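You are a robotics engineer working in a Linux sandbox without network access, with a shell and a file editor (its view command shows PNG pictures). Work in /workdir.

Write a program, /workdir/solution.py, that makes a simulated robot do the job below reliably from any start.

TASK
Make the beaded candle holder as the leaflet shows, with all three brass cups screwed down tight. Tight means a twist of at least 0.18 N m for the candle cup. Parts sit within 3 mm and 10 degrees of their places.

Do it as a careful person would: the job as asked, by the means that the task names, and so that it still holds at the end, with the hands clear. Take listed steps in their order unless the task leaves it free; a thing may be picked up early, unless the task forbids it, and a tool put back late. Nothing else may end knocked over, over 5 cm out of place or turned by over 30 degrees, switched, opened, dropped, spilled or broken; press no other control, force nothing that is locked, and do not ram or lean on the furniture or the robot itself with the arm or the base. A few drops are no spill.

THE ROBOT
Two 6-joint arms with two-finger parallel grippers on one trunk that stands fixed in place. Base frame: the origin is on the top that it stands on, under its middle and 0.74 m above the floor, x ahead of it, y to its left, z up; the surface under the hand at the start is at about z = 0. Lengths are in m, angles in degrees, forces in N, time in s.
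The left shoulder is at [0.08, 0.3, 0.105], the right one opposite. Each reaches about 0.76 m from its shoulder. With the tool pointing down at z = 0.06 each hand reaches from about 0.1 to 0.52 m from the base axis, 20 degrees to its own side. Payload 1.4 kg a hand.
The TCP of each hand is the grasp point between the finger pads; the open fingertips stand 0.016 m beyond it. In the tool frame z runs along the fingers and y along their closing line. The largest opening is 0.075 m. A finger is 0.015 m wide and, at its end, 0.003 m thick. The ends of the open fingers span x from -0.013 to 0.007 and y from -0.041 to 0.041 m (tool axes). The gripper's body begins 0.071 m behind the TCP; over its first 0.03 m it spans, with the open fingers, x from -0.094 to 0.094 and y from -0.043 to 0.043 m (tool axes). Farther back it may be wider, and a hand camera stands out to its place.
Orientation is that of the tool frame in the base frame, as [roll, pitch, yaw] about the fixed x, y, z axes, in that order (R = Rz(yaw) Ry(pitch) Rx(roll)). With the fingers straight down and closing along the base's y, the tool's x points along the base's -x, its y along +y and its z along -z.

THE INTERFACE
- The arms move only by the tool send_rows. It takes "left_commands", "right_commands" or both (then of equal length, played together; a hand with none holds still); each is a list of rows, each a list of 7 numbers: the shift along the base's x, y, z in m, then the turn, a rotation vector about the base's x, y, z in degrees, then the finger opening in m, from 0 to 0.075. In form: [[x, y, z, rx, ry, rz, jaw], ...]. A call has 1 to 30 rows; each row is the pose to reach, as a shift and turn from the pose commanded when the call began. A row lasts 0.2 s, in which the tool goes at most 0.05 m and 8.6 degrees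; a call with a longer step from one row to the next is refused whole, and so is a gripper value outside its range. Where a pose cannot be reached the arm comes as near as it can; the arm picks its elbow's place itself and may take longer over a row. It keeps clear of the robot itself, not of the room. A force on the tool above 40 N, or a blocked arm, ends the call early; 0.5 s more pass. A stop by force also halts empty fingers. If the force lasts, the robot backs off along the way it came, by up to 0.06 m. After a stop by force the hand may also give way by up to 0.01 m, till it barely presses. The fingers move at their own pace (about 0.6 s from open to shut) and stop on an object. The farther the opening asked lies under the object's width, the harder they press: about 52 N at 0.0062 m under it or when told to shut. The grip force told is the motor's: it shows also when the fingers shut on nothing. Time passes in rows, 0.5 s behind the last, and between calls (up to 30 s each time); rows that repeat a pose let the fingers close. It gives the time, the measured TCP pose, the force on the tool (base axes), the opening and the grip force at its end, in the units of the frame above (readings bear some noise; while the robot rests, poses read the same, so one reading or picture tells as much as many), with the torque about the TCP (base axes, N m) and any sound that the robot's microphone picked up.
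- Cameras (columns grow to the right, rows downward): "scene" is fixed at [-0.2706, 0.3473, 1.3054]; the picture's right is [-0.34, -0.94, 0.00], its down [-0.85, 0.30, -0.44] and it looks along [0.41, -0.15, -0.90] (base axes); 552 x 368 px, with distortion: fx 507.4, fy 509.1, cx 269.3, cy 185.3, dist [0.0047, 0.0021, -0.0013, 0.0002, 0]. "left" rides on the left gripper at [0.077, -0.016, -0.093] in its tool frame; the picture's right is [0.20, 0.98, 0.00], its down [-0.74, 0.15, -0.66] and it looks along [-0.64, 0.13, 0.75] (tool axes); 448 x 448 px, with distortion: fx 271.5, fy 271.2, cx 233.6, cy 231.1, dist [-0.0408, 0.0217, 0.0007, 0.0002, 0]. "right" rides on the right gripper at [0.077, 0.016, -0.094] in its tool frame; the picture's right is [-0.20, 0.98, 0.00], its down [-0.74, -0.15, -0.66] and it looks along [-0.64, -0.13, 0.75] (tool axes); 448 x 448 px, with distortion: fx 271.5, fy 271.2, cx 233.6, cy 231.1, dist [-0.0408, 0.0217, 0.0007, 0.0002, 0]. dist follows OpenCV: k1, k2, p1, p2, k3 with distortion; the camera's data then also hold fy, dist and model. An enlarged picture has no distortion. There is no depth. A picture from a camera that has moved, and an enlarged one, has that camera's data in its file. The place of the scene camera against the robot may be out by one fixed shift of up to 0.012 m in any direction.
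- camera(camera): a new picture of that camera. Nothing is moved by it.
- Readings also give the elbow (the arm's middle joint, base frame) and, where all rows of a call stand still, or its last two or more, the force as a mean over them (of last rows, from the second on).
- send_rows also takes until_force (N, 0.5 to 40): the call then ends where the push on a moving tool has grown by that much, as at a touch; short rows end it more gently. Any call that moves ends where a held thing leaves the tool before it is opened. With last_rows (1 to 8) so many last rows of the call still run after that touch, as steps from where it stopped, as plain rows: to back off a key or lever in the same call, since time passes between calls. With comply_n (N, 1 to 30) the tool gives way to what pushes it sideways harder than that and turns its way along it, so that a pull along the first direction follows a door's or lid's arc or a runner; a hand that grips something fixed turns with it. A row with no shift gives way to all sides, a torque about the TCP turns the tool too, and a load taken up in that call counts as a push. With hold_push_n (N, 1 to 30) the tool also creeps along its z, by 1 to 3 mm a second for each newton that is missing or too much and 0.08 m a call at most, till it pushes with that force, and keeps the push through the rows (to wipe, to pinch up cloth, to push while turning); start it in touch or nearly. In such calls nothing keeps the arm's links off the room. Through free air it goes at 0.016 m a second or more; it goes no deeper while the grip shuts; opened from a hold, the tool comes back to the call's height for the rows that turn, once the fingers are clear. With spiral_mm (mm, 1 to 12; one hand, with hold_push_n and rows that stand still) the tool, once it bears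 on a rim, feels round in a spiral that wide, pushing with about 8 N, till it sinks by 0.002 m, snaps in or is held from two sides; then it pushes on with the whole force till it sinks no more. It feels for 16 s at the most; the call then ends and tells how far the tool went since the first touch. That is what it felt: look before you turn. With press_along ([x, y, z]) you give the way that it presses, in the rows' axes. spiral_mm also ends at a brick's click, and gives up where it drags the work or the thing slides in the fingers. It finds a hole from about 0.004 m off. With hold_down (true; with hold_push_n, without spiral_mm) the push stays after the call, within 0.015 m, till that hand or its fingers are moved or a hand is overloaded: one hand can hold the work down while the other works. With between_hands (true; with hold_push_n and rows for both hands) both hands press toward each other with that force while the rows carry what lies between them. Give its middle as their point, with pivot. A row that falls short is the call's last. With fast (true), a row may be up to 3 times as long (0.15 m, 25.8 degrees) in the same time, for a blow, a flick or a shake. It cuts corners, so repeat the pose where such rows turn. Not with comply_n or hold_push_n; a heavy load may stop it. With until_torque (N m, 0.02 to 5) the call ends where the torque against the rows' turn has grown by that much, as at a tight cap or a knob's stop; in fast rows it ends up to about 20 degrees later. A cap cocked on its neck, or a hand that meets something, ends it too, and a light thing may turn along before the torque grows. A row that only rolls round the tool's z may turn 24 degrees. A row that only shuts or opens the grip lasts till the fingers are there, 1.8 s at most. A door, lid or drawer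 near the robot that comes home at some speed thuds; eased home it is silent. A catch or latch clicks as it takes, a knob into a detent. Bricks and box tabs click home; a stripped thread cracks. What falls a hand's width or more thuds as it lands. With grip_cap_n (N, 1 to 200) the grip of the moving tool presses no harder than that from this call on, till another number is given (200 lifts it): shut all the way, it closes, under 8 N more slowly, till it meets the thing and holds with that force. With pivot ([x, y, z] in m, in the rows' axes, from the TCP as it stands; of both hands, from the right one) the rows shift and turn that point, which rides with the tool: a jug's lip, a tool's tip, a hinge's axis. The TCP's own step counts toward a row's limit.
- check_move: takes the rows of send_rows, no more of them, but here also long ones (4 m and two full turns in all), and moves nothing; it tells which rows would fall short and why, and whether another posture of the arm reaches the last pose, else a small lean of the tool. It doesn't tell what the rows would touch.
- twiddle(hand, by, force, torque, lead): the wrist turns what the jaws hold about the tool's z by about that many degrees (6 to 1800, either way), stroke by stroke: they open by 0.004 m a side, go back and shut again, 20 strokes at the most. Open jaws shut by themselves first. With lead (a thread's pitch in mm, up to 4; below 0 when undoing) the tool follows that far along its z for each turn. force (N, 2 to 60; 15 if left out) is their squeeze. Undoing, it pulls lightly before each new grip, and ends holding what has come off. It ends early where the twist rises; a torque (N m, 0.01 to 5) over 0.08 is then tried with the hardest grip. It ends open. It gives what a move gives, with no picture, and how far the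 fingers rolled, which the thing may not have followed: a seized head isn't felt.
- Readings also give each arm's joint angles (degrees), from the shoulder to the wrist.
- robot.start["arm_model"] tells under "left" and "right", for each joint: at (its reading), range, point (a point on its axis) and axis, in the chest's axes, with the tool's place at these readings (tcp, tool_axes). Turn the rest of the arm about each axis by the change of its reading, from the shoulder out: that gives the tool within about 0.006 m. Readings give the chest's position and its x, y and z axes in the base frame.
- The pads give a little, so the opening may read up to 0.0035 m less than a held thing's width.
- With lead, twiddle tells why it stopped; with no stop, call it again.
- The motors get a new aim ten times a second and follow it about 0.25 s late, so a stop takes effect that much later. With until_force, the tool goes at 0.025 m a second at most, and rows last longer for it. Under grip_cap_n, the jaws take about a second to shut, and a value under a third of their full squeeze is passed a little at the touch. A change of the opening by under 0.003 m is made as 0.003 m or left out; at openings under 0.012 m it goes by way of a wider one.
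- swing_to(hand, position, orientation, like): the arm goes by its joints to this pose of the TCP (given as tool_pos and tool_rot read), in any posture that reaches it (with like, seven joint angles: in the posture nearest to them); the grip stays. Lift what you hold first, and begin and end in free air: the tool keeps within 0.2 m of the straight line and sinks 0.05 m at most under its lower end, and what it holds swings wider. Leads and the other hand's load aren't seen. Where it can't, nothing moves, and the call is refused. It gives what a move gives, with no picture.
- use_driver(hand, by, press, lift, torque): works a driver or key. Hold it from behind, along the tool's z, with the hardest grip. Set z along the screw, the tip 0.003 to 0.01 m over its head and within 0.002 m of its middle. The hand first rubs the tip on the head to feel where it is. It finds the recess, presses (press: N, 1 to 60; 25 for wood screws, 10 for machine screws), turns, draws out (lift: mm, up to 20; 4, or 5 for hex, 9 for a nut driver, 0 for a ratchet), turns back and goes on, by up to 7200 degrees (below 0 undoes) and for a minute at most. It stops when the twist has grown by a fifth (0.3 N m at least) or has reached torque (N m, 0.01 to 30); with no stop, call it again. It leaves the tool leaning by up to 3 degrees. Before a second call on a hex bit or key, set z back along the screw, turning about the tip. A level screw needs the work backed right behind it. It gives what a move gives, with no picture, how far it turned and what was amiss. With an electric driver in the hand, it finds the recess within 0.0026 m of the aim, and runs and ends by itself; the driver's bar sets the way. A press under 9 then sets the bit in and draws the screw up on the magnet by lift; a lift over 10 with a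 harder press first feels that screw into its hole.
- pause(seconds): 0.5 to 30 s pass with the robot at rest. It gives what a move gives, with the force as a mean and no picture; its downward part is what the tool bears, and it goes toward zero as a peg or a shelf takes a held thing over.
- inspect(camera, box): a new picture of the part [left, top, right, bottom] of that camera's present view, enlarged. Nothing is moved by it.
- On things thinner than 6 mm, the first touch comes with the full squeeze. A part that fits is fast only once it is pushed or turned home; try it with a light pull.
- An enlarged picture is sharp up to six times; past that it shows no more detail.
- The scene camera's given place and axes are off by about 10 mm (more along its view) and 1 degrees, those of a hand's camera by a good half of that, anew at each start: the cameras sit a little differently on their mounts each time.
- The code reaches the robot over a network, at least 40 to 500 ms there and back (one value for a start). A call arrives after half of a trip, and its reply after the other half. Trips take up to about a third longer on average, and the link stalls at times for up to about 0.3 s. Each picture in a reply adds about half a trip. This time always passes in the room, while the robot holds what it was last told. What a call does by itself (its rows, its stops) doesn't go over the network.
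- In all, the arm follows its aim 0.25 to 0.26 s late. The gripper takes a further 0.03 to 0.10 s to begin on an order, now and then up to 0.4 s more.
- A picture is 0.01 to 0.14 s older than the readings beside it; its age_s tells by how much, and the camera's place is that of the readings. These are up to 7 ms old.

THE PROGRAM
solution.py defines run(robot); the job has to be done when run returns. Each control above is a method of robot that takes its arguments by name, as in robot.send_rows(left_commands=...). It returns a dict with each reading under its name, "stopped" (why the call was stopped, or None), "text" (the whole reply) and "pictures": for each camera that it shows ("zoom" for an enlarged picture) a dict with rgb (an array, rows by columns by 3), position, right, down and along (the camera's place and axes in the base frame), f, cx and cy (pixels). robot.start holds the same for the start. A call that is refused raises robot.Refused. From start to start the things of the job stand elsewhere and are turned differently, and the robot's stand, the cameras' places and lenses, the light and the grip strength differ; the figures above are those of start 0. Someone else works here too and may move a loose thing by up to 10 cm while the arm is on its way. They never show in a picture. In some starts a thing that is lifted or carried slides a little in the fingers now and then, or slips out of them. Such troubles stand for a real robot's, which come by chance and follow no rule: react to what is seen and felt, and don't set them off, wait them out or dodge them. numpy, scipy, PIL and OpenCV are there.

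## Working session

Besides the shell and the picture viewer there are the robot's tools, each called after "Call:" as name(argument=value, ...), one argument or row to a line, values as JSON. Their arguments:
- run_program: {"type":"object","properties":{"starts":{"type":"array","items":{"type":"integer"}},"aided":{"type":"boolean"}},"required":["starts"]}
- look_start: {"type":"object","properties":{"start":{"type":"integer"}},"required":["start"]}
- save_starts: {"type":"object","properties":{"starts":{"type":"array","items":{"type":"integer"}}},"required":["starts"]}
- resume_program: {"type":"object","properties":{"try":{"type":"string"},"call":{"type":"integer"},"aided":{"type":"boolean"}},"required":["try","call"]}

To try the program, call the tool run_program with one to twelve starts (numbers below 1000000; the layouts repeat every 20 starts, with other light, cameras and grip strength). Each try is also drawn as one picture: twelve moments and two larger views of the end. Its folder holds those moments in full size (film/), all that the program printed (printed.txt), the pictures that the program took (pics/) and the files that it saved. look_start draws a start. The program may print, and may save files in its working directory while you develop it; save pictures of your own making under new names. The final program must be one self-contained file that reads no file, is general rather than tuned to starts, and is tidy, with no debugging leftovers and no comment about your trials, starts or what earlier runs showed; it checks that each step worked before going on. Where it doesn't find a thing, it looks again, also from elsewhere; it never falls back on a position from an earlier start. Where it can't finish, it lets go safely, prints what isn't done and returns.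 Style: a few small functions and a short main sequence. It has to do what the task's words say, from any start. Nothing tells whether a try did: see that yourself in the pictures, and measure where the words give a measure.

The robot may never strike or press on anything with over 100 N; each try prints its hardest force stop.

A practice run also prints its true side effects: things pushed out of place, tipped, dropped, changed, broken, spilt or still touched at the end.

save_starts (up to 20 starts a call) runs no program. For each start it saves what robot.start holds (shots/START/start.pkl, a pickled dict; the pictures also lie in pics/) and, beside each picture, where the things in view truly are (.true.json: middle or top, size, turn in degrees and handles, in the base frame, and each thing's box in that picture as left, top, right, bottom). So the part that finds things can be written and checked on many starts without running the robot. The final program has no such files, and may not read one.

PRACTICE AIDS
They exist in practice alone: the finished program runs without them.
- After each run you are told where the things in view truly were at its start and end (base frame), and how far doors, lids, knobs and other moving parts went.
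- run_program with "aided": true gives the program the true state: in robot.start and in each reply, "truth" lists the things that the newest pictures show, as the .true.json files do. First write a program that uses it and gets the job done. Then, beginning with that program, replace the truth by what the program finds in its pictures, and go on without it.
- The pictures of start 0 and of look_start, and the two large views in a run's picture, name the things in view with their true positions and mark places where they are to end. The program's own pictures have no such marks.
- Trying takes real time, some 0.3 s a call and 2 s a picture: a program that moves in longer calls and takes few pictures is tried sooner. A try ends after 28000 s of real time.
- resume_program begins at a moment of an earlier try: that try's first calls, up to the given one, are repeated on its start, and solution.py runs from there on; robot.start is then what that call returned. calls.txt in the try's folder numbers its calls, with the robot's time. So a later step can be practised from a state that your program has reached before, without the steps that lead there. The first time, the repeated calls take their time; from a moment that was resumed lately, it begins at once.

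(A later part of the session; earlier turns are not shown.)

View /workdir/pics/t.png

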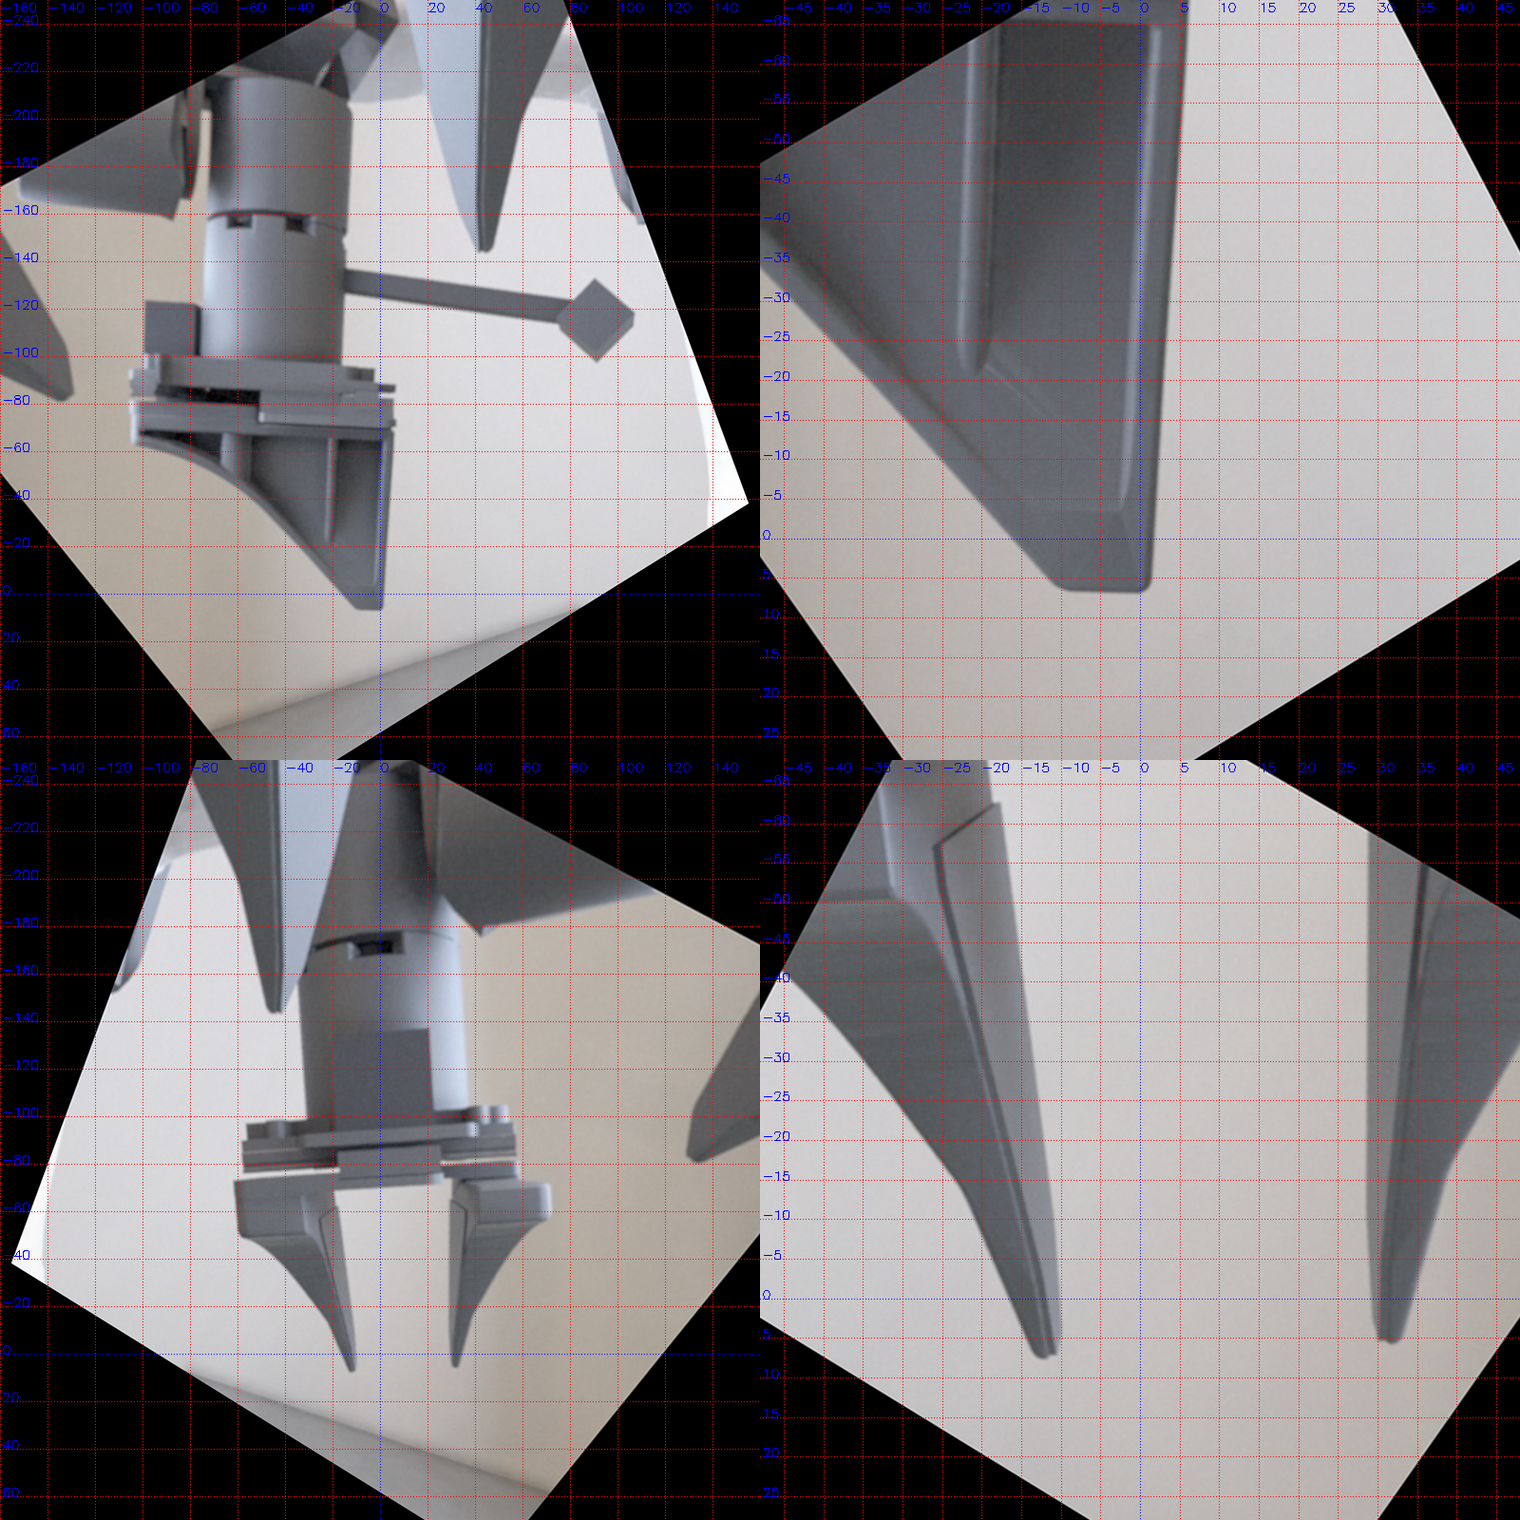

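```bash
cd /workdir
mkdir -p src; cat > src/10_base.py <<'E'
"""Makes the beaded candle holder: threads ten beads onto three rods and screws on three cups.

Lengths are in m, angles in degrees. A pose is a 4 x 4 matrix.
"""
import itertools

import cv2
import numpy as np
from scipy.optimize import least_squares

X, Y, Z = np.eye(3)


class Trouble(Exception):
    """A step did not work."""


# ---------------------------------------------------------------- geometry

def unit(v):
    return v / (np.linalg.norm(v, axis=-1, keepdims=True) + 1e-12)


def turn(degrees):
    """Pose that turns by a rotation vector."""
    pose = np.eye(4)
    pose[:3, :3] = cv2.Rodrigues(np.radians(np.asarray(degrees, float)))[0]
    return pose


def shift(by):
    pose = np.eye(4)
    pose[:3, 3] = by
    return pose


def rotation_vector(pose):
    return np.degrees(cv2.Rodrigues(np.ascontiguousarray(pose[:3, :3]))[0].ravel())


def apply(pose, points):
    return np.asarray(points) @ pose[:3, :3].T + pose[:3, 3]


def inverse(pose):
    return np.linalg.inv(pose)


def bearing(v):
    return np.degrees(np.arctan2(v[1], v[0]))


def angle_between(a, b):
    return np.degrees(np.arccos(np.clip(unit(a) @ unit(b), -1, 1)))


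def gap(a, b):
    """Distance between the origins of two poses."""
    return np.linalg.norm(a[:3, 3] - b[:3, 3])


def between(a, b, share):
    """Pose part of the way from a to b."""
    pose = turn(rotation_vector(b @ inverse(a)) * share) @ a
    pose[:3, 3] = a[:3, 3] + (b[:3, 3] - a[:3, 3]) * share
    return pose


def attitude(heading, lean):
    """Fingers down, then leaning ahead by lean, the camera behind them."""
    return turn(Z * heading) @ turn(Y * (180 - lean))


# ---------------------------------------------------------------- kinematics

SHOULDER = {"left": np.array([0.06, 0.3, 0.0]), "right": np.array([0.06, -0.3, 0.0])}
LINKS = [((0.02, 0, 0.105), Y, 0), ((0, 0, 0.264), Y, -90), ((0.245, 0, 0.06), Y, -90), ((0, 0, -0.074), X, 0)]
WRIST_TO_TCP = np.array([0.044, 0, 0.1662])
JOINT_RANGE = np.array([[-140, 140], [-88, 118], [2, 175], [-88, 88], [-88, 88], [-118, 118]])


def forward(q):
    """Tool pose, from the arm's own base, for six joint angles."""
    pose = turn(Z * q[0])
    for angle, (link, axis, zero) in zip(q[1:], LINKS):
        pose = pose @ shift(link) @ turn(axis * (angle + zero))
    return pose @ turn(Y * 180) @ turn(Z * q[5]) @ shift(WRIST_TO_TCP)


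def backward(pose):
    """Joint angles for a tool pose given from the arm's own base; NaN beyond its reach."""
    wrist = apply(pose, -WRIST_TO_TCP)
    swing = bearing(wrist)
    local = turn(Z * -swing) @ pose
    side = np.degrees(np.arcsin(np.clip(local[1, 2], -1, 1)))
    lean = np.arctan2(local[0, 2], -local[2, 2])
    rest = inverse(turn(Y * -np.degrees(lean)) @ turn(X * side) @ turn(Y * 180)) @ local
    out = np.hypot(*wrist[:2]) - 0.02 - 0.074 * np.sin(lean)
    up = wrist[2] - 0.105 + 0.074 * np.cos(lean)
    a, b, c = 0.264, np.hypot(0.245, 0.06), np.hypot(out, up)
    if not 0.05 < c < a + b - 0.002:
        return np.full(6, np.nan)
    shoulder = np.degrees(np.arctan2(out, up) - np.arccos((a * a + c * c - b * b) / (2 * a * c)))
    elbow = 180 - np.degrees(np.arccos((a * a + b * b - c * c) / (2 * a * b)) - np.arctan2(0.06, 0.245))
    return np.array([swing, shoulder, elbow, 180 - shoulder - elbow - np.degrees(lean), side, bearing(rest[:2, 0])])


def joint_room(q):
    """Degrees left to the nearest joint limit."""
    room = np.minimum(q - JOINT_RANGE[:, 0], JOINT_RANGE[:, 1] - q).min()
    return -90.0 if np.isnan(room) else room


# ---------------------------------------------------------------- pictures

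class View:
    """A picture from a hand camera, with the arm's posture at that moment."""

    def __init__(self, arm, picture):
        self.arm, self.q, self.opening = arm, arm.joints(), arm.opening()
        self.rgb = picture["rgb"].astype(np.float32)
        self.focal = np.array([picture["f"], picture.get("fy", picture["f"])])
        self.middle = np.array([picture["cx"], picture["cy"]])
        self.dist = np.array(picture.get("dist", np.zeros(5)), float)
        given = shift(picture["position"])
        given[:3, :3] = np.column_stack([picture["right"], picture["down"], picture["along"]])
        self.given_mount = inverse(arm.read_pose()) @ given

    def mount(self):
        """The camera's pose on the tool."""
        return shift(self.arm.error[11:14]) @ self.given_mount @ turn(self.arm.error[14:17])

    def tool(self):
        return self.arm.pose_at(self.q)

    def camera(self):
        return self.tool() @ self.mount()

    def project(self, points, camera=None):
        """Pixels of points; those outside the lens's field land far off the picture."""
        local = apply(inverse(self.camera() if camera is None else camera), points)
        xy = np.clip(local[..., :2] / np.maximum(local[..., 2:], 1e-4), -3, 3)
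        k1, k2, p1, p2, _ = self.dist
        r2 = (xy ** 2).sum(-1, keepdims=True)
        xy = xy * (1 + k1 * r2 + k2 * r2 ** 2 + 2 * (xy @ [p2, p1])[..., None]) + r2 * [p2, p1]
        return xy * self.focal + self.middle

    def ray(self, pixel):
        lens = np.array([[self.focal[0], 0, self.middle[0]], [0, self.focal[1], self.middle[1]], [0, 0, 1]])
        xy = cv2.undistortPoints(np.array([[pixel]], float), lens, self.dist).ravel()
        return self.camera()[:3, :3] @ unit(np.append(xy, 1))

    def on_level(self, pixel, height):
        """Where the ray through a pixel meets a level plane."""
        eye, ray = self.camera()[:3, 3], self.ray(pixel)
        return eye + ray * (height - eye[2]) / min(ray[2], -1e-3)

    def open_sight(self, margin=0.002):
        """Mask of the pixels that the hand itself does not hide."""
        mask = np.ones(self.rgb.shape[:2], np.uint8)
        for piece in hand_outline(self.opening, margin):
            cv2.fillConvexPoly(mask, cv2.convexHull(self.project(piece, self.mount()).astype(np.int32)), 0)
        return cv2.erode(mask, np.ones((7, 7)), borderValue=0).astype(np.float32)


def sample(image, pixels):
    """Values of an image at an array of pixel positions; 0 outside."""
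    grid = np.asarray(pixels, np.float32).reshape(len(pixels), -1, 2)
    values = cv2.remap(image, grid[..., 0], grid[..., 1], cv2.INTER_LINEAR)
    return values.reshape(np.shape(pixels)[:-1] + image.shape[2:])


def blur(image, sigma):
    return cv2.GaussianBlur(image, (0, 0), sigma)


def tint(view, weights):
    """A colour difference relative to the brightness."""
    rgb = blur(view.rgb, 0.8)
    return (rgb @ np.float32(weights)) / (rgb.mean(2) + 10)


GREEN, YELLOW = (-0.5, 1, -0.5), (0.7, 0.3, -1)

# Cross sections of a finger: z, least x, thickness.
FINGER = [(0.016, -0.005, 0.003), (-0.005, -0.025, 0.008), (-0.03, -0.046, 0.019), (-0.048, -0.094, 0.04),
          (-0.062, -0.098, 0.04)]
FINGER_EDGE = 0.007


def hand_outline(opening, margin):
    """Corner points of convex pieces that make up the fingers and the palm, in the tool frame."""
    pieces = [np.array(list(itertools.product((-0.098, 0.01), (-0.07, 0.07), (-0.058, -0.09))))]
    for side, pair in itertools.product((-1, 1), zip(FINGER, FINGER[1:])):
        pieces.append(np.array([(x, side * (opening / 2 + y), z + margin) for z, least, thick in pair
                                for x in (least - margin, FINGER_EDGE + margin) for y in (-margin, thick + margin)]))
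    return pieces


# ---------------------------------------------------------------- an arm

WIDE = 0.075


class Arm:
    """One arm, driven in true poses. Its error holds the joint offsets (6), the shift (3) and tilt (2)
    of its base, and the shift (3) and turn (3) of the camera on its mount."""

    def __init__(self, robot, hand):
        self.robot, self.hand, self.reply = robot, hand, robot.start
        self.error = np.zeros(17)
        self.jaw = min(self.opening(), WIDE)

    def opening(self):
        return self.reply[self.hand + "_opening"]

    def force(self):
        return np.array(self.reply[self.hand + "_wrist_force"])

    def read_pose(self):
        roll, pitch, yaw = self.reply[self.hand + "_tool_rot"]
        return shift(self.reply[self.hand + "_tool_pos"]) @ turn(Z * yaw) @ turn(Y * pitch) @ turn(X * roll)

    def joints(self):
        return backward(shift(-SHOULDER[self.hand]) @ self.read_pose())

    def base(self):
        return shift(SHOULDER[self.hand] + self.error[6:9]) @ turn([*self.error[9:11], 0])

    def pose_at(self, q):
        return self.base() @ forward(q + self.error[:6])

    def joints_for(self, pose):
        return backward(inverse(self.base()) @ pose) - self.error[:6]

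    def pose(self):
        return self.pose_at(self.joints())

    def look(self, box=None):
        if box is None:
            return View(self, self.robot.camera(camera=self.hand)["pictures"][self.hand])
        return View(self, self.robot.inspect(camera=self.hand, box=box)["pictures"]["zoom"])

    def send(self, rows, **options):
        self.reply = self.robot.send_rows(**{self.hand + "_commands": np.asarray(rows).tolist()}, **options)
        return self.reply["stopped"]

    def play(self, postures, **options):
        """Goes through postures, one a row. Tells why it was stopped, if it was."""
        origin = self.read_pose()
        for first in range(0, len(postures), 20):
            poses = [shift(SHOULDER[self.hand]) @ forward(q) for q in postures[first:first + 20]]
            rows = [[*(pose - origin)[:3, 3], *rotation_vector(pose @ inverse(origin)), self.jaw] for pose in poses]
            stopped = self.send(rows, **options)
            if stopped:
                return stopped
            origin = poses[-1]

    def steps(self, start, goal, stride):
        a, b = self.pose_at(start), self.pose_at(goal)
        count = max(gap(a, b) / stride, np.linalg.norm(rotation_vector(b @ inverse(a))) / 6,
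                    abs(goal - start).max() / 6, 1)
        return np.linspace(0, 1, int(np.ceil(count)) + 1)[1:]

    def line(self, start, pose, stride=0.015):
        """Postures along a straight line from the posture start."""
        goal = self.joints_for(pose)
        if joint_room(goal) < -5:
            return [goal]
        return [self.joints_for(between(self.pose_at(start), pose, s)) for s in self.steps(start, goal, stride)]

    def arc(self, start, goal, stride=0.025):
        """Postures that turn all joints evenly."""
        return [start + (goal - start) * s for s in self.steps(start, goal, stride)]

    def glide(self, pose, stride=0.015, **options):
        postures = self.line(self.joints(), pose, stride)
        if min(map(joint_room, postures)) < -1:
            raise Trouble("a pose is out of reach")
        return self.play(postures + postures[-1:], **options)

    def settle(self, pose, within=0.0006, tries=5):
        """Goes to a pose and takes out what friction and sag leave over."""
        for _ in range(tries):
            if gap(self.pose(), pose) < within and abs(rotation_vector(pose @ inverse(self.pose()))).max() < 0.5:
                break
            self.glide(pose)

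    def set_jaw(self, jaw, force=200):
        self.jaw = jaw
        self.send([[0, 0, 0, 0, 0, 0, jaw]] * 4, grip_cap_n=force)

    def polar(self, swing, reach, height, lean, twist=0):
        """Pose by its direction and distance from the arm's base."""
        return self.base() @ turn(Z * swing) @ shift([reach, 0, height]) @ attitude(twist, lean)
E
cat > src/20_calib.py <<'E'


# ---------------------------------------------------------------- the foot, and calibrating on it

BOARD_TOP, FOOT_TOP = 0.012, 0.032
FOOT_HALF, FELT_HALF, BOARD_HALF = np.array([0.0375, 0.13]), np.array([0.127, 0.307]), np.array([0.13, 0.31])
RODS = np.array([[0, 0.09, 0.095], [0, 0, 0.116], [0, -0.09, 0.161]])  # tips: short, middle, long
ROD_RADIUS = 0.003
FINGERTIP = np.array([0.0065, 0.0012, 0.0155])  # the corner that is uppermost in the hand's picture
ERROR_SPREAD = np.array([1, 1, 1.5, 4, 1.5, 4, 0.02, 0.02, 0.01, 1, 1, 0.007, 0.007, 0.007, 0.6, 0.6, 0.6])


def level_pose(place):
    """Pose of something flat on the table, from its x, y and turn."""
    return shift([place[0], place[1], 0]) @ turn(Z * place[2])


def rectangle(half, height, spacing):
    """Points round a rectangle, their outward directions and their distance from the nearest corner."""
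    points, outward = [], []
    for axis, side in itertools.product((0, 1), (-1, 1)):
        for along in np.arange(-half[1 - axis] + 0.006, half[1 - axis] - 0.005, spacing):
            points.append(np.roll([side * half[axis], along], axis).tolist() + [height])
            outward.append(side * np.eye(3)[axis])
    return np.array(points), np.array(outward)


def across(view, camera, points, along, toward):
    """Pixels of points on edges that run along given directions, and the edges' normals in the picture."""
    pixels = view.project(points, camera)
    normals = unit(view.project(points + along * 1e-3, camera) - pixels)[:, ::-1] * [-1, 1]
    side = ((view.project(points + toward * 1e-3, camera) - pixels) * normals).sum(1)
    return pixels, normals * np.where(side < 0, -1, 1)[:, None]


def profile(image, pixels, normals, offsets):
    """An image's values at offsets along each normal."""
    return sample(image, pixels[:, None] + normals[:, None] * np.atleast_2d(offsets)[..., None])


def colour_step(view, pixels, normals, width=2.0):
    """How far along each normal the colour is halfway from one side's to the other's."""
    colours = profile(view.rgb, pixels, normals, np.linspace(-width, width, 17))
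    before, after = colours[:, :3].mean(1, keepdims=True), colours[:, -3:].mean(1, keepdims=True)
    share = ((colours - before) * (after - before)).sum(2) / (((after - before) ** 2).sum(2) + 1e-6)
    return (0.5 - np.clip(share, -0.2, 1.2).mean(1)) * 2.125 * width


class Marks:
    """Points of a thing (in its own frame) and the lines in a picture on which they were found."""

    def __init__(self, view, points, pixels, normals, found):
        self.view, self.points, self.pixels, self.normals = view, points[found], pixels[found], normals[found]

    def misfit(self, pose, camera):
        return ((self.view.project(apply(pose, self.points), camera) - self.pixels) * self.normals).sum(1)


def best_offsets(score, offsets, least):
    best = score.argmax(1)
    return offsets[best, None], (score.max(1) > least) & (best > 0) & (best < len(offsets) - 1)


def felt_marks(view, pose, points, to_felt, reach):
    """Finds where the green felt begins along the given edges."""
    to_felt = to_felt @ pose[:3, :3].T
    pixels, normals = across(view, view.camera(), apply(pose, points), np.cross(Z, to_felt), to_felt)
    offsets, green = np.arange(-reach, reach + 0.1, 0.25), tint(view, GREEN)
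    rise = profile(green, pixels, normals, offsets + 1.5) - profile(green, pixels, normals, offsets - 1.5)
    offset, found = best_offsets(rise * (profile(green, pixels, normals, offsets + 3) > 0.05), offsets, 0.04)
    pixels = pixels + normals * offset
    pixels += normals * colour_step(view, pixels, normals)[:, None]
    return Marks(view, points, pixels, normals, found & (sample(view.open_sight(), pixels) > 0.99))


def foot_marks(view, pose, reach):
    points, outward = rectangle(FOOT_HALF, FOOT_TOP - 0.0005, 0.006)
    facing = ((apply(inverse(pose), view.camera()[:3, 3]) - points) * outward).sum(1) > 0
    points[facing, 2] = BOARD_TOP
    return felt_marks(view, pose, points, outward, reach)


def board_marks(view, pose, reach):
    points, outward = rectangle(FELT_HALF, BOARD_TOP, 0.015)
    return felt_marks(view, pose, points, -outward, reach)


def rod_marks(view, pose, reach, covered=(FOOT_TOP,) * 3):
    """Finds the middle of the rods above the heights up to which they are covered."""
    points = np.array([[x, y, z] for (x, y, tip), low in zip(RODS, covered)
                       for z in np.arange(tip - 0.002, low + 0.002, -0.003)]).reshape(-1, 3)
    world, camera = apply(pose, points), view.camera()
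    pixels, normals = across(view, camera, world, Z, camera[:3, 0])
    half = np.linalg.norm(view.project(world + unit(np.cross(Z, world - camera[:3, 3])) * ROD_RADIUS) - pixels, axis=1)
    half, offsets, yellow = half[:, None], np.arange(-reach, reach + 0.1, 0.25), tint(view, YELLOW)
    sides = [profile(yellow, pixels, normals * s, s * offsets + half - 1.2)
             - profile(yellow, pixels, normals * s, s * offsets + half + 1.2) for s in (-1, 1)]
    offset, found = best_offsets(sides[0] + sides[1] - abs(sides[0] - sides[1]) / 2, offsets, 0.25)
    pixels = pixels + normals * offset
    pixels += normals * sum(colour_step(view, pixels + s * normals * half, normals, 1.6) for s in (-1, 1))[:, None] / 2
    return Marks(view, points, pixels, normals, found & (sample(view.open_sight(), pixels) > 0.99))


CELL = 0.002
PLAN = np.stack(np.meshgrid(np.arange(0.0, 0.7, CELL), np.arange(-0.45, 0.75, CELL), indexing="ij"), -1)


def spot_foot(views, turns=range(-12, 13, 3), near=None, within=0.05):
    """Rough place of the foot: a gap of its size in the felt, seen from above."""
    total, count = 0, 1e-3
    for view in views:
        pixels = view.project(np.dstack([PLAN, np.full(PLAN.shape[:2], (BOARD_TOP + FOOT_TOP) / 2)]))
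        seen = sample(view.open_sight(0.008), pixels)
        total, count = total + seen * np.clip(sample(tint(view, GREEN), pixels) / 0.04 - 1.3, -1, 1), count + seen
    felt, best = np.float32(total / count), (0, None)
    grid = np.stack(np.meshgrid(*[np.arange(-85, 86) * CELL] * 2, indexing="ij"), -1)
    for angle in turns:
        beyond = (abs(grid @ turn(Z * angle)[:2, :2]) - FOOT_HALF).max(-1)
        inside, around = beyond < 0, (beyond > 0.004) & (beyond < 0.03)
        score = cv2.filter2D(felt, -1, np.float32(around / around.sum() - inside / inside.sum()))
        if near is not None:
            score *= np.linalg.norm(PLAN - near[:2], axis=-1) < within
        cell = np.unravel_index(score.argmax(), score.shape)
        best = max(best, (score[cell], [*PLAN[cell], angle]), key=lambda entry: entry[0])
    return np.array(best[1]) if best[0] > 0.7 else None


def find_fingertips(arm):
    """Pixels of the fingertips at three openings, each with its view and its point in the tool frame."""
    views, tips = [], []
    for jaw in (0.012, 0.04, WIDE):
        arm.set_jaw(jaw)
        views.append(arm.look([120, 110, 350, 340]))
    greys = [blur(view.rgb.mean(2), 0.8) for view in views]
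    behind = np.max(greys, axis=0)
    for (view, grey), side in itertools.product(zip(views, greys), (-1, 1)):
        point = (FINGERTIP + Y * view.opening / 2) * [1, side, 1]
        guess = view.project(point, view.mount())
        dark = cv2.morphologyEx(np.uint8(grey < 0.78 * behind), cv2.MORPH_OPEN, np.ones((3, 3)))
        tips.append((view, point, dark, guess))
    return tips
E
cat > dev/e4.py <<'E'


import pickle
def run(robot):
    arms=[Arm(robot,h) for h in SHOULDER]
    D={}
    for a in arms:
        p=a.pose();s=bearing(p[:3,3]-SHOULDER[a.hand])
        a.glide(a.polar(s,np.hypot(*(p[:2,3]-SHOULDER[a.hand][:2]))-.01,0.2,22))
        a.play(a.arc(a.joints(),a.joints_for(a.polar(s,.2,.24,20))))
    def go(a,pose):
        P=a.arc(a.joints(),a.joints_for(pose));r=a.play(P+P[-1:]*2)
        if r or 'reach' in a.reply['text']: print(r,[l for l in a.reply['text'].split('\n') if 'reach' in l])
    S={'left':[(45,.2,.24,20),(10,.2,.24,20),(-25,.2,.24,20),(-55,.2,.24,20),(-70,.15,.16,0),(-35,.15,.16,0),(0,.15,.16,0),(35,.15,.16,0),(70,.15,.16,0)],
       'right':[(10,.2,.24,20),(40,.2,.24,20),(65,.2,.24,20),(85,.15,.16,0),(55,.15,.16,0),(20,.15,.16,0)]}
    for a in arms:
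        D[a.hand]=V=[]
        for s in S[a.hand]:
            go(a,a.polar(*s));V.append(a.look())
        D[a.hand+'tips']=[t[0] for t in find_fingertips(a)[::2]]
        if a.hand=='left':
            foot=spot_foot(V);print(foot)
        sg=1 if a.hand=='left' else -1
        for back,head,lean,z,y in ((.08,0,25,.21,0),(.07,-35,22,.2,.09),(.07,35,28,.21,-.09),(.12,-20,10,.17,-.05),(.03,-50,20,.22,.03),(.1,15,35,.2,.06)):
            head+=0 if sg>0 else 50
            pose=shift([foot[0],foot[1]+y-(0 if sg>0 else .05),z])@turn(Z*head)@shift([-back,0,0])@attitude(0,lean)
            q=a.joints_for(pose)
            print(a.hand,q.round(),joint_room(q).round())
            if joint_room(q)>2: go(a,pose);V.append(a.look())
        go(a,a.polar(60 if sg>0 else 0,.2,.24,20))
    for a in arms: a.robot=None
    pickle.dump({k:[dict(v.__dict__,arm=v.arm.hand,rgb=v.rgb.astype('u1')) for v in V] for k,V in D.items()},open('views.pkl','wb'))
E
cat src/10_base.py src/20_calib.py dev/e4.py > solution.py
```

```text
(no output)
```

Call:
run_program(
  starts=[0,9,13],
)

```text
start 0: the program crashed; ended at 89 s after 59 calls; force stops 0; side effects: none; picture: runs/008_start0/film.png
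truly, at the start (base frame, m): large bead middle [0.399, -0.076, 0.029], turned 160.0 degrees; small bead middle [0.143, 0.377, 0.011], turned 54.0 degrees; large bead middle [0.237, 0.54, 0.017], turned -95.0 degrees; disc bead middle [0.381, 0.068, 0.02], turned -86.0 degrees; round bead middle [0.232, 0.053, 0.025], turned -120.0 degrees; large bead middle [0.114, -0.025, 0.017], turned 179.0 degrees; round bead middle [0.153, 0.03, 0.013], turned -104.0 degrees; disc bead middle [0.267, 0.385, 0.02], turned 167.0 degrees; faceted bead middle [0.197, 0.408, 0.024], turned 139.0 degrees; small bead middle [0.199, -0.166, 0.011], turned -147.0 degrees; candle cup middle [0.157, 0.198, 0.019], turned 54.0 degrees; candle cup middle [0.395, 0.36, 0.03], turned -18.0 degrees; candle cup middle [0.139, -0.104, 0.018], turned -100.0 degrees; slate foot middle [0.305, 0.185, 0.086], turned -90.0 degrees; candle holder leaflet middle [0.565, 0.222, 0.133], turned -93.0 degrees; candle board middle [0.305, 0.185, 0.006], turned -90.0 degrees
truly, at the end (base frame, m): large bead middle [0.399, -0.076, 0.029], turned 160.0 degrees; small bead middle [0.143, 0.377, 0.011], turned 54.0 degrees; large bead middle [0.237, 0.54, 0.017], turned -95.0 degrees; disc bead middle [0.381, 0.068, 0.02], turned -86.0 degrees; round bead middle [0.232, 0.053, 0.025], turned -120.0 degrees; large bead middle [0.114, -0.025, 0.017], turned 179.0 degrees; round bead middle [0.153, 0.03, 0.013], turned -104.0 degrees; disc bead middle [0.267, 0.385, 0.02], turned 167.0 degrees; faceted bead middle [0.197, 0.408, 0.024], turned 139.0 degrees; small bead middle [0.199, -0.166, 0.011], turned -147.0 degrees; candle cup middle [0.157, 0.198, 0.019], turned 54.0 degrees; candle cup middle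 [0.395, 0.36, 0.03], turned -18.0 degrees; candle cup middle [0.139, -0.104, 0.018], turned -100.0 degrees; slate foot middle [0.305, 0.185, 0.086], turned -90.0 degrees; candle board middle [0.305, 0.185, 0.006], turned -90.0 degrees; candle holder leaflet middle [0.565, 0.222, 0.133], turned -93.0 degrees
[0.31  0.196 0.   ]
left [-37. -23. 103.  79.  15. -34.] 9.0
left [ 12. -21. 104.  82. -16.  45.] 6.0
left [-58.  10.  73.  98.  28. -93.] -10.0
left [-38. -19. 109.  80.   3. -18.] 8.0
left [-10. -11.  91.  83. -13.  38.] 5.0
left [-42. -34. 113.  80.  29. -51.] 8.0
right [64. 28. 50. 78. -6. 12.] 10.0
Traceback (most recent call last):
  File "solution.py", line 464, in run
    print(a.hand,q.round(),joint_room(q).round())
                           ^^^^^^^^^^^^^^^^^^^
AttributeError: 'float' object has no attribute 'round'

start 9: the program crashed; ended at 52 s after 33 calls; force stops 0; side effects: none; picture: runs/008_start9/film.png
truly, at the start (base frame, m): large bead middle [0.309, -0.176, 0.029], turned 0.0 degrees; small bead middle [0.45, 0.283, 0.023], turned 44.0 degrees; large bead middle [0.359, 0.469, 0.017], turned 12.0 degrees; disc bead middle [0.263, 0.117, 0.02], turned 64.0 degrees; round bead middle [0.197, 0.262, 0.013], turned 83.0 degrees; large bead middle [0.507, -0.288, 0.017], turned -76.0 degrees; round bead middle [0.277, -0.033, 0.025], turned -106.0 degrees; disc bead middle [0.403, 0.353, 0.015], turned 27.0 degrees; faceted bead middle [0.255, 0.332, 0.024], turned -17.0 degrees; small bead middle [0.166, -0.104, 0.011], turned -105.0 degrees; candle cup middle [0.27, 0.392, 0.018], turned 10.0 degrees; candle cup middle [0.177, -0.215, 0.018], turned 55.0 degrees; candle cup middle [0.377, -0.139, 0.03],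 turned -146.0 degrees; slate foot middle [0.355, 0.035, 0.086], turned -90.0 degrees; candle board middle [0.355, 0.035, 0.006], turned -90.0 degrees; candle holder leaflet middle [0.615, 0.02, 0.133], turned -89.0 degrees
truly, at the end (base frame, m): large bead middle [0.309, -0.176, 0.029], turned 0.0 degrees; small bead middle [0.45, 0.283, 0.023], turned 44.0 degrees; disc bead middle [0.263, 0.117, 0.02], turned 64.0 degrees; round bead middle [0.197, 0.262, 0.013], turned 83.0 degrees; large bead middle [0.507, -0.288, 0.017], turned -76.0 degrees; round bead middle [0.277, -0.033, 0.025], turned -106.0 degrees; faceted bead middle [0.255, 0.332, 0.024], turned -17.0 degrees; small bead middle [0.166, -0.104, 0.011], turned -105.0 degrees; candle cup middle [0.27, 0.392, 0.018], turned 10.0 degrees; candle cup middle [0.177, -0.215, 0.018], turned 55.0 degrees; candle cup middle [0.377, -0.139, 0.03], turned -146.0 degrees; slate foot middle [0.355, 0.035, 0.086], turned -90.0 degrees; candle board middle [0.355, 0.035, 0.006], turned -90.0 degrees; candle holder leaflet middle [0.615, 0.02, 0.133], turned -89.0 degrees; polish bottle middle [0.245, -0.61, 0.041], turned -90.0 degrees; care kit leaflet middle [0.464, -0.665, 0.133], turned -90.0 degrees
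[ 0.354  0.014 -3.   ]
left [-57.  15.  68.  83.  21. -55.] 5.0
left [-33.  -6.  93.  71.  -1.   2.] 17.0
Traceback (most recent call last):
  File "solution.py", line 464, in run
    print(a.hand,q.round(),joint_room(q).round())
                           ^^^^^^^^^^^^^^^^^^^
AttributeError: 'float' object has no attribute 'round'

start 13: the program crashed; ended at 79 s after 59 calls; force stops 0; side effects: none; picture: runs/008_start13/film.png
truly, at the start (base frame, m): large bead middle [0.477, -0.117, 0.029], turned -23.0 degrees; small bead middle [0.165, 0.365, 0.011], turned 101.0 degrees; disc bead middle [0.355, -0.2, 0.008], turned -60.0 degrees; round bead middle [0.375, 0.48, 0.013], turned -145.0 degrees; large bead middle [0.199, -0.017, 0.017], turned 141.0 degrees; round bead middle [0.425, -0.051, 0.025], turned 23.0 degrees; disc bead middle [0.216, 0.365, 0.015], turned 128.0 degrees; faceted bead middle [0.412, 0.331, 0.024], turned 109.0 degrees; small bead middle [0.445, 0.012, 0.023], turned 81.0 degrees; candle cup middle [0.292, 0.493, 0.018], turned -77.0 degrees; candle cup middle [0.338, -0.053, 0.03], turned -44.0 degrees; candle cup middle [0.229, -0.191, 0.018], turned -145.0 degrees; slate foot middle [0.355, 0.135, 0.086], turned -90.0 degrees; candle board middle [0.355, 0.135, 0.006], turned -90.0 degrees; polish bottle middle [0.245, -0.51, 0.041], turned -90.0 degrees; care kit leaflet middle [0.464, -0.565, 0.133], turned -90.0 degrees
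truly, at the end (base frame, m): large bead middle [0.477, -0.117, 0.029], turned -23.0 degrees; small bead middle [0.165, 0.365, 0.011], turned 101.0 degrees; large bead middle [0.141, 0.468, 0.018], turned 75.0 degrees; disc bead middle [0.355, -0.2, 0.008], turned -60.0 degrees; round bead middle [0.375, 0.48, 0.013], turned -145.0 degrees; large bead middle [0.199, -0.017, 0.017], turned 141.0 degrees; round bead middle [0.425, -0.051, 0.025], turned 23.0 degrees; disc bead middle [0.216, 0.365, 0.015], turned 128.0 degrees; faceted bead middle [0.412, 0.331, 0.024], turned 109.0 degrees; small bead middle [0.445, 0.012, 0.023], turned 81.0 degrees; candle cup middle [0.292, 0.493, 0.018], turned -77.0 degrees; candle cup middle [0.229, -0.191, 0.018], turned -145.0 degrees; slate foot middle [0.355, 0.135, 0.086], turned -90.0 degrees; candle board middle [0.355, 0.135, 0.006], turned -90.0 degrees; candle holder leaflet middle [0.623, 0.192, 0.133], turned -89.0 degrees
[ 0.396  0.138 -3.   ]
left [-36.  -2.  87.  74.  14. -33.] 14.0
left [ -4.  -5.  92.  74. -11.  29.] 14.0
left [-52.  41.  28. 110.  28. -87.] -22.0
left [-37.   3.  90.  77.   3. -16.] 11.0
left [-18.  10.  71.  82. -11.  31.] 6.0
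left [-38. -13. 101.  69.  27. -48.] 19.0
right [49. 28. 50. 77.  0. -1.] 11.0
Traceback (most recent call last):
  File "solution.py", line 464, in run
    print(a.hand,q.round(),joint_room(q).round())
                           ^^^^^^^^^^^^^^^^^^^
AttributeError: 'float' object has no attribute 'round'
```

```bash
cd /workdir; python3 - <<'E'
s=open('dev/e4.py').read()
i=s.index("        sg=1 if");j=s.index("        go(a,a.polar(60 if")
s=s[:i]+'''        sg=1 if a.hand=='left' else -1
        F=np.array([foot[0],foot[1],0.03]);d=F-SHOULDER[a.hand];dist=np.hypot(*d[:2])
        for ds,back,z,off in ((0,.09,.21,0),(-32,.05,.22,0),(32,.05,.22,0),(15,.14,.18,-20),(-15,.14,.18,20),(0,.03,.24,15)):
            reach=np.clip(dist-back,.17,.36)
            p=a.polar(bearing(d)+ds,reach,z,0)[:3,3]
            head=bearing(F-p+unit(d)*.1)+off
            for lean in range(8,45,3):
                pose=shift(p)@attitude(head,lean);q=a.joints_for(pose)
                if joint_room(q)>3: go(a,pose);V.append(a.look());break
'''+s[j:]
open('dev/e4.py','w').write(s)
E
cat src/10_base.py src/20_calib.py dev/e4.py > solution.py
```

```text
(no output)
```

Call:
run_program(
  starts=[0,9,13],
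)

```text
start 0: the program ran to its end; ended at 105 s after 69 calls; force stops 0; side effects: none; picture: runs/009_start0/film.png
truly, at the start (base frame, m): large bead middle [0.399, -0.076, 0.029], turned 160.0 degrees; small bead middle [0.143, 0.377, 0.011], turned 54.0 degrees; large bead middle [0.237, 0.54, 0.017], turned -95.0 degrees; disc bead middle [0.381, 0.068, 0.02], turned -86.0 degrees; round bead middle [0.232, 0.053, 0.025], turned -120.0 degrees; large bead middle [0.114, -0.025, 0.017], turned 179.0 degrees; round bead middle [0.153, 0.03, 0.013], turned -104.0 degrees; disc bead middle [0.267, 0.385, 0.02], turned 167.0 degrees; faceted bead middle [0.197, 0.408, 0.024], turned 139.0 degrees; small bead middle [0.199, -0.166, 0.011], turned -147.0 degrees; candle cup middle [0.157, 0.198, 0.019], turned 54.0 degrees; candle cup middle [0.395, 0.36, 0.03], turned -18.0 degrees; candle cup middle [0.139, -0.104, 0.018], turned -100.0 degrees; slate foot middle [0.305, 0.185, 0.086], turned -90.0 degrees; candle holder leaflet middle [0.565, 0.222, 0.133], turned -93.0 degrees; candle board middle [0.305, 0.185, 0.006], turned -90.0 degrees
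truly, at the end (base frame, m): large bead middle [0.399, -0.076, 0.029], turned 160.0 degrees; small bead middle [0.143, 0.377, 0.011], turned 54.0 degrees; disc bead middle [0.381, 0.068, 0.02], turned -86.0 degrees; round bead middle [0.232, 0.053, 0.025], turned -120.0 degrees; large bead middle [0.114, -0.025, 0.017], turned 179.0 degrees; round bead middle [0.153, 0.03, 0.013], turned -104.0 degrees; disc bead middle [0.267, 0.385, 0.02], turned 167.0 degrees; faceted bead middle [0.197, 0.408, 0.024], turned 139.0 degrees; small bead middle [0.199, -0.166, 0.011], turned -147.0 degrees; candle cup middle [0.395, 0.36, 0.03], turned -18.0 degrees; candle cup middle [0.139, -0.104, 0.018], turned -100.0 degrees; polish bottle middle [0.195, -0.46, 0.041], turned -90.0 degrees; care kit leaflet middle [0.414, -0.515, 0.133], turned -90.0 degrees; slate foot middle [0.305, 0.185, 0.086], turned -90.0 degrees; candle board middle [0.305, 0.185, 0.006], turned -90.0 degrees
[0.31  0.196 0.   ]
None ["right hand out of reach, approached as far as the arm can: row 1 (row 1: the arm would meet the robot's body; short by 0.018 m and 4.0 degrees)"]

start 9: the program ran to its end; ended at 105 s after 66 calls; force stops 0; side effects: none; picture: runs/009_start9/film.png
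truly, at the start (base frame, m): large bead middle [0.309, -0.176, 0.029], turned 0.0 degrees; small bead middle [0.45, 0.283, 0.023], turned 44.0 degrees; large bead middle [0.359, 0.469, 0.017], turned 12.0 degrees; disc bead middle [0.263, 0.117, 0.02], turned 64.0 degrees; round bead middle [0.197, 0.262, 0.013], turned 83.0 degrees; large bead middle [0.507, -0.288, 0.017], turned -76.0 degrees; round bead middle [0.277, -0.033, 0.025], turned -106.0 degrees; disc bead middle [0.403, 0.353, 0.015], turned 27.0 degrees; faceted bead middle [0.255, 0.332, 0.024], turned -17.0 degrees; small bead middle [0.166, -0.104, 0.011], turned -105.0 degrees; candle cup middle [0.27, 0.392, 0.018], turned 10.0 degrees; candle cup middle [0.177, -0.215, 0.018], turned 55.0 degrees; candle cup middle [0.377, -0.139, 0.03], turned -146.0 degrees; slate foot middle [0.355, 0.035, 0.086], turned -90.0 degrees; candle board middle [0.355, 0.035, 0.006], turned -90.0 degrees; candle holder leaflet middle [0.615, 0.02, 0.133], turned -89.0 degrees
truly, at the end (base frame, m): large bead middle [0.309, -0.176, 0.029], turned 0.0 degrees; small bead middle [0.45, 0.283, 0.023], turned 44.0 degrees; large bead middle [0.359, 0.469, 0.017], turned 12.0 degrees; disc bead middle [0.263, 0.117, 0.02], turned 64.0 degrees; round bead middle [0.197, 0.262, 0.013], turned 83.0 degrees; large bead middle [0.507, -0.288, 0.017], turned -76.0 degrees; round bead middle [0.277, -0.033, 0.025], turned -106.0 degrees; disc bead middle [0.403, 0.353, 0.015], turned 27.0 degrees; faceted bead middle [0.255, 0.332, 0.024], turned -17.0 degrees; small bead middle [0.166, -0.104, 0.011], turned -105.0 degrees; candle cup middle [0.27, 0.392, 0.018], turned 10.0 degrees; candle cup middle [0.177,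 -0.215, 0.018], turned 55.0 degrees; candle cup middle [0.377, -0.139, 0.03], turned -146.0 degrees; polish bottle middle [0.245, -0.61, 0.041], turned -90.0 degrees; slate foot middle [0.355, 0.035, 0.086], turned -90.0 degrees; candle board middle [0.355, 0.035, 0.006], turned -90.0 degrees
[ 0.354  0.014 -3.   ]

start 13: the program ran to its end; ended at 97 s after 69 calls; force stops 0; side effects: none; picture: runs/009_start13/film.png
truly, at the start (base frame, m): large bead middle [0.477, -0.117, 0.029], turned -23.0 degrees; small bead middle [0.165, 0.365, 0.011], turned 101.0 degrees; disc bead middle [0.355, -0.2, 0.008], turned -60.0 degrees; round bead middle [0.375, 0.48, 0.013], turned -145.0 degrees; large bead middle [0.199, -0.017, 0.017], turned 141.0 degrees; round bead middle [0.425, -0.051, 0.025], turned 23.0 degrees; disc bead middle [0.216, 0.365, 0.015], turned 128.0 degrees; faceted bead middle [0.412, 0.331, 0.024], turned 109.0 degrees; small bead middle [0.445, 0.012, 0.023], turned 81.0 degrees; candle cup middle [0.292, 0.493, 0.018], turned -77.0 degrees; candle cup middle [0.338, -0.053, 0.03], turned -44.0 degrees; candle cup middle [0.229, -0.191, 0.018], turned -145.0 degrees; slate foot middle [0.355, 0.135, 0.086], turned -90.0 degrees; candle board middle [0.355, 0.135, 0.006], turned -90.0 degrees; polish bottle middle [0.245, -0.51, 0.041], turned -90.0 degrees; care kit leaflet middle [0.464, -0.565, 0.133], turned -90.0 degrees
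truly, at the end (base frame, m): large bead middle [0.477, -0.117, 0.029], turned -23.0 degrees; small bead middle [0.165, 0.365, 0.011], turned 101.0 degrees; large bead middle [0.141, 0.468, 0.018], turned 75.0 degrees; disc bead middle [0.355, -0.2, 0.008], turned -60.0 degrees; round bead middle [0.375, 0.48, 0.013], turned -145.0 degrees; large bead middle [0.199, -0.017, 0.017], turned 141.0 degrees; round bead middle [0.425, -0.051, 0.025], turned 23.0 degrees; disc bead middle [0.216, 0.365, 0.015], turned 128.0 degrees; faceted bead middle [0.412, 0.331, 0.024], turned 109.0 degrees; small bead middle [0.445, 0.012, 0.023], turned 81.0 degrees; candle cup middle [0.292, 0.493, 0.018], turned -77.0 degrees; candle cup middle [0.338, -0.053, 0.03], turned -44.0 degrees; candle cup middle [0.229, -0.191, 0.018], turned -145.0 degrees; polish bottle middle [0.245, -0.51, 0.041], turned -90.0 degrees; care kit leaflet middle [0.464, -0.565, 0.133], turned -90.0 degrees; slate foot middle [0.355, 0.135, 0.086], turned -90.0 degrees
[ 0.396  0.138 -3.   ]
None ["right hand out of reach, approached as far as the arm can: row 2 (row 2: the arm would meet the robot's body; short by 0.012 m and 2.0 degrees)"]
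```

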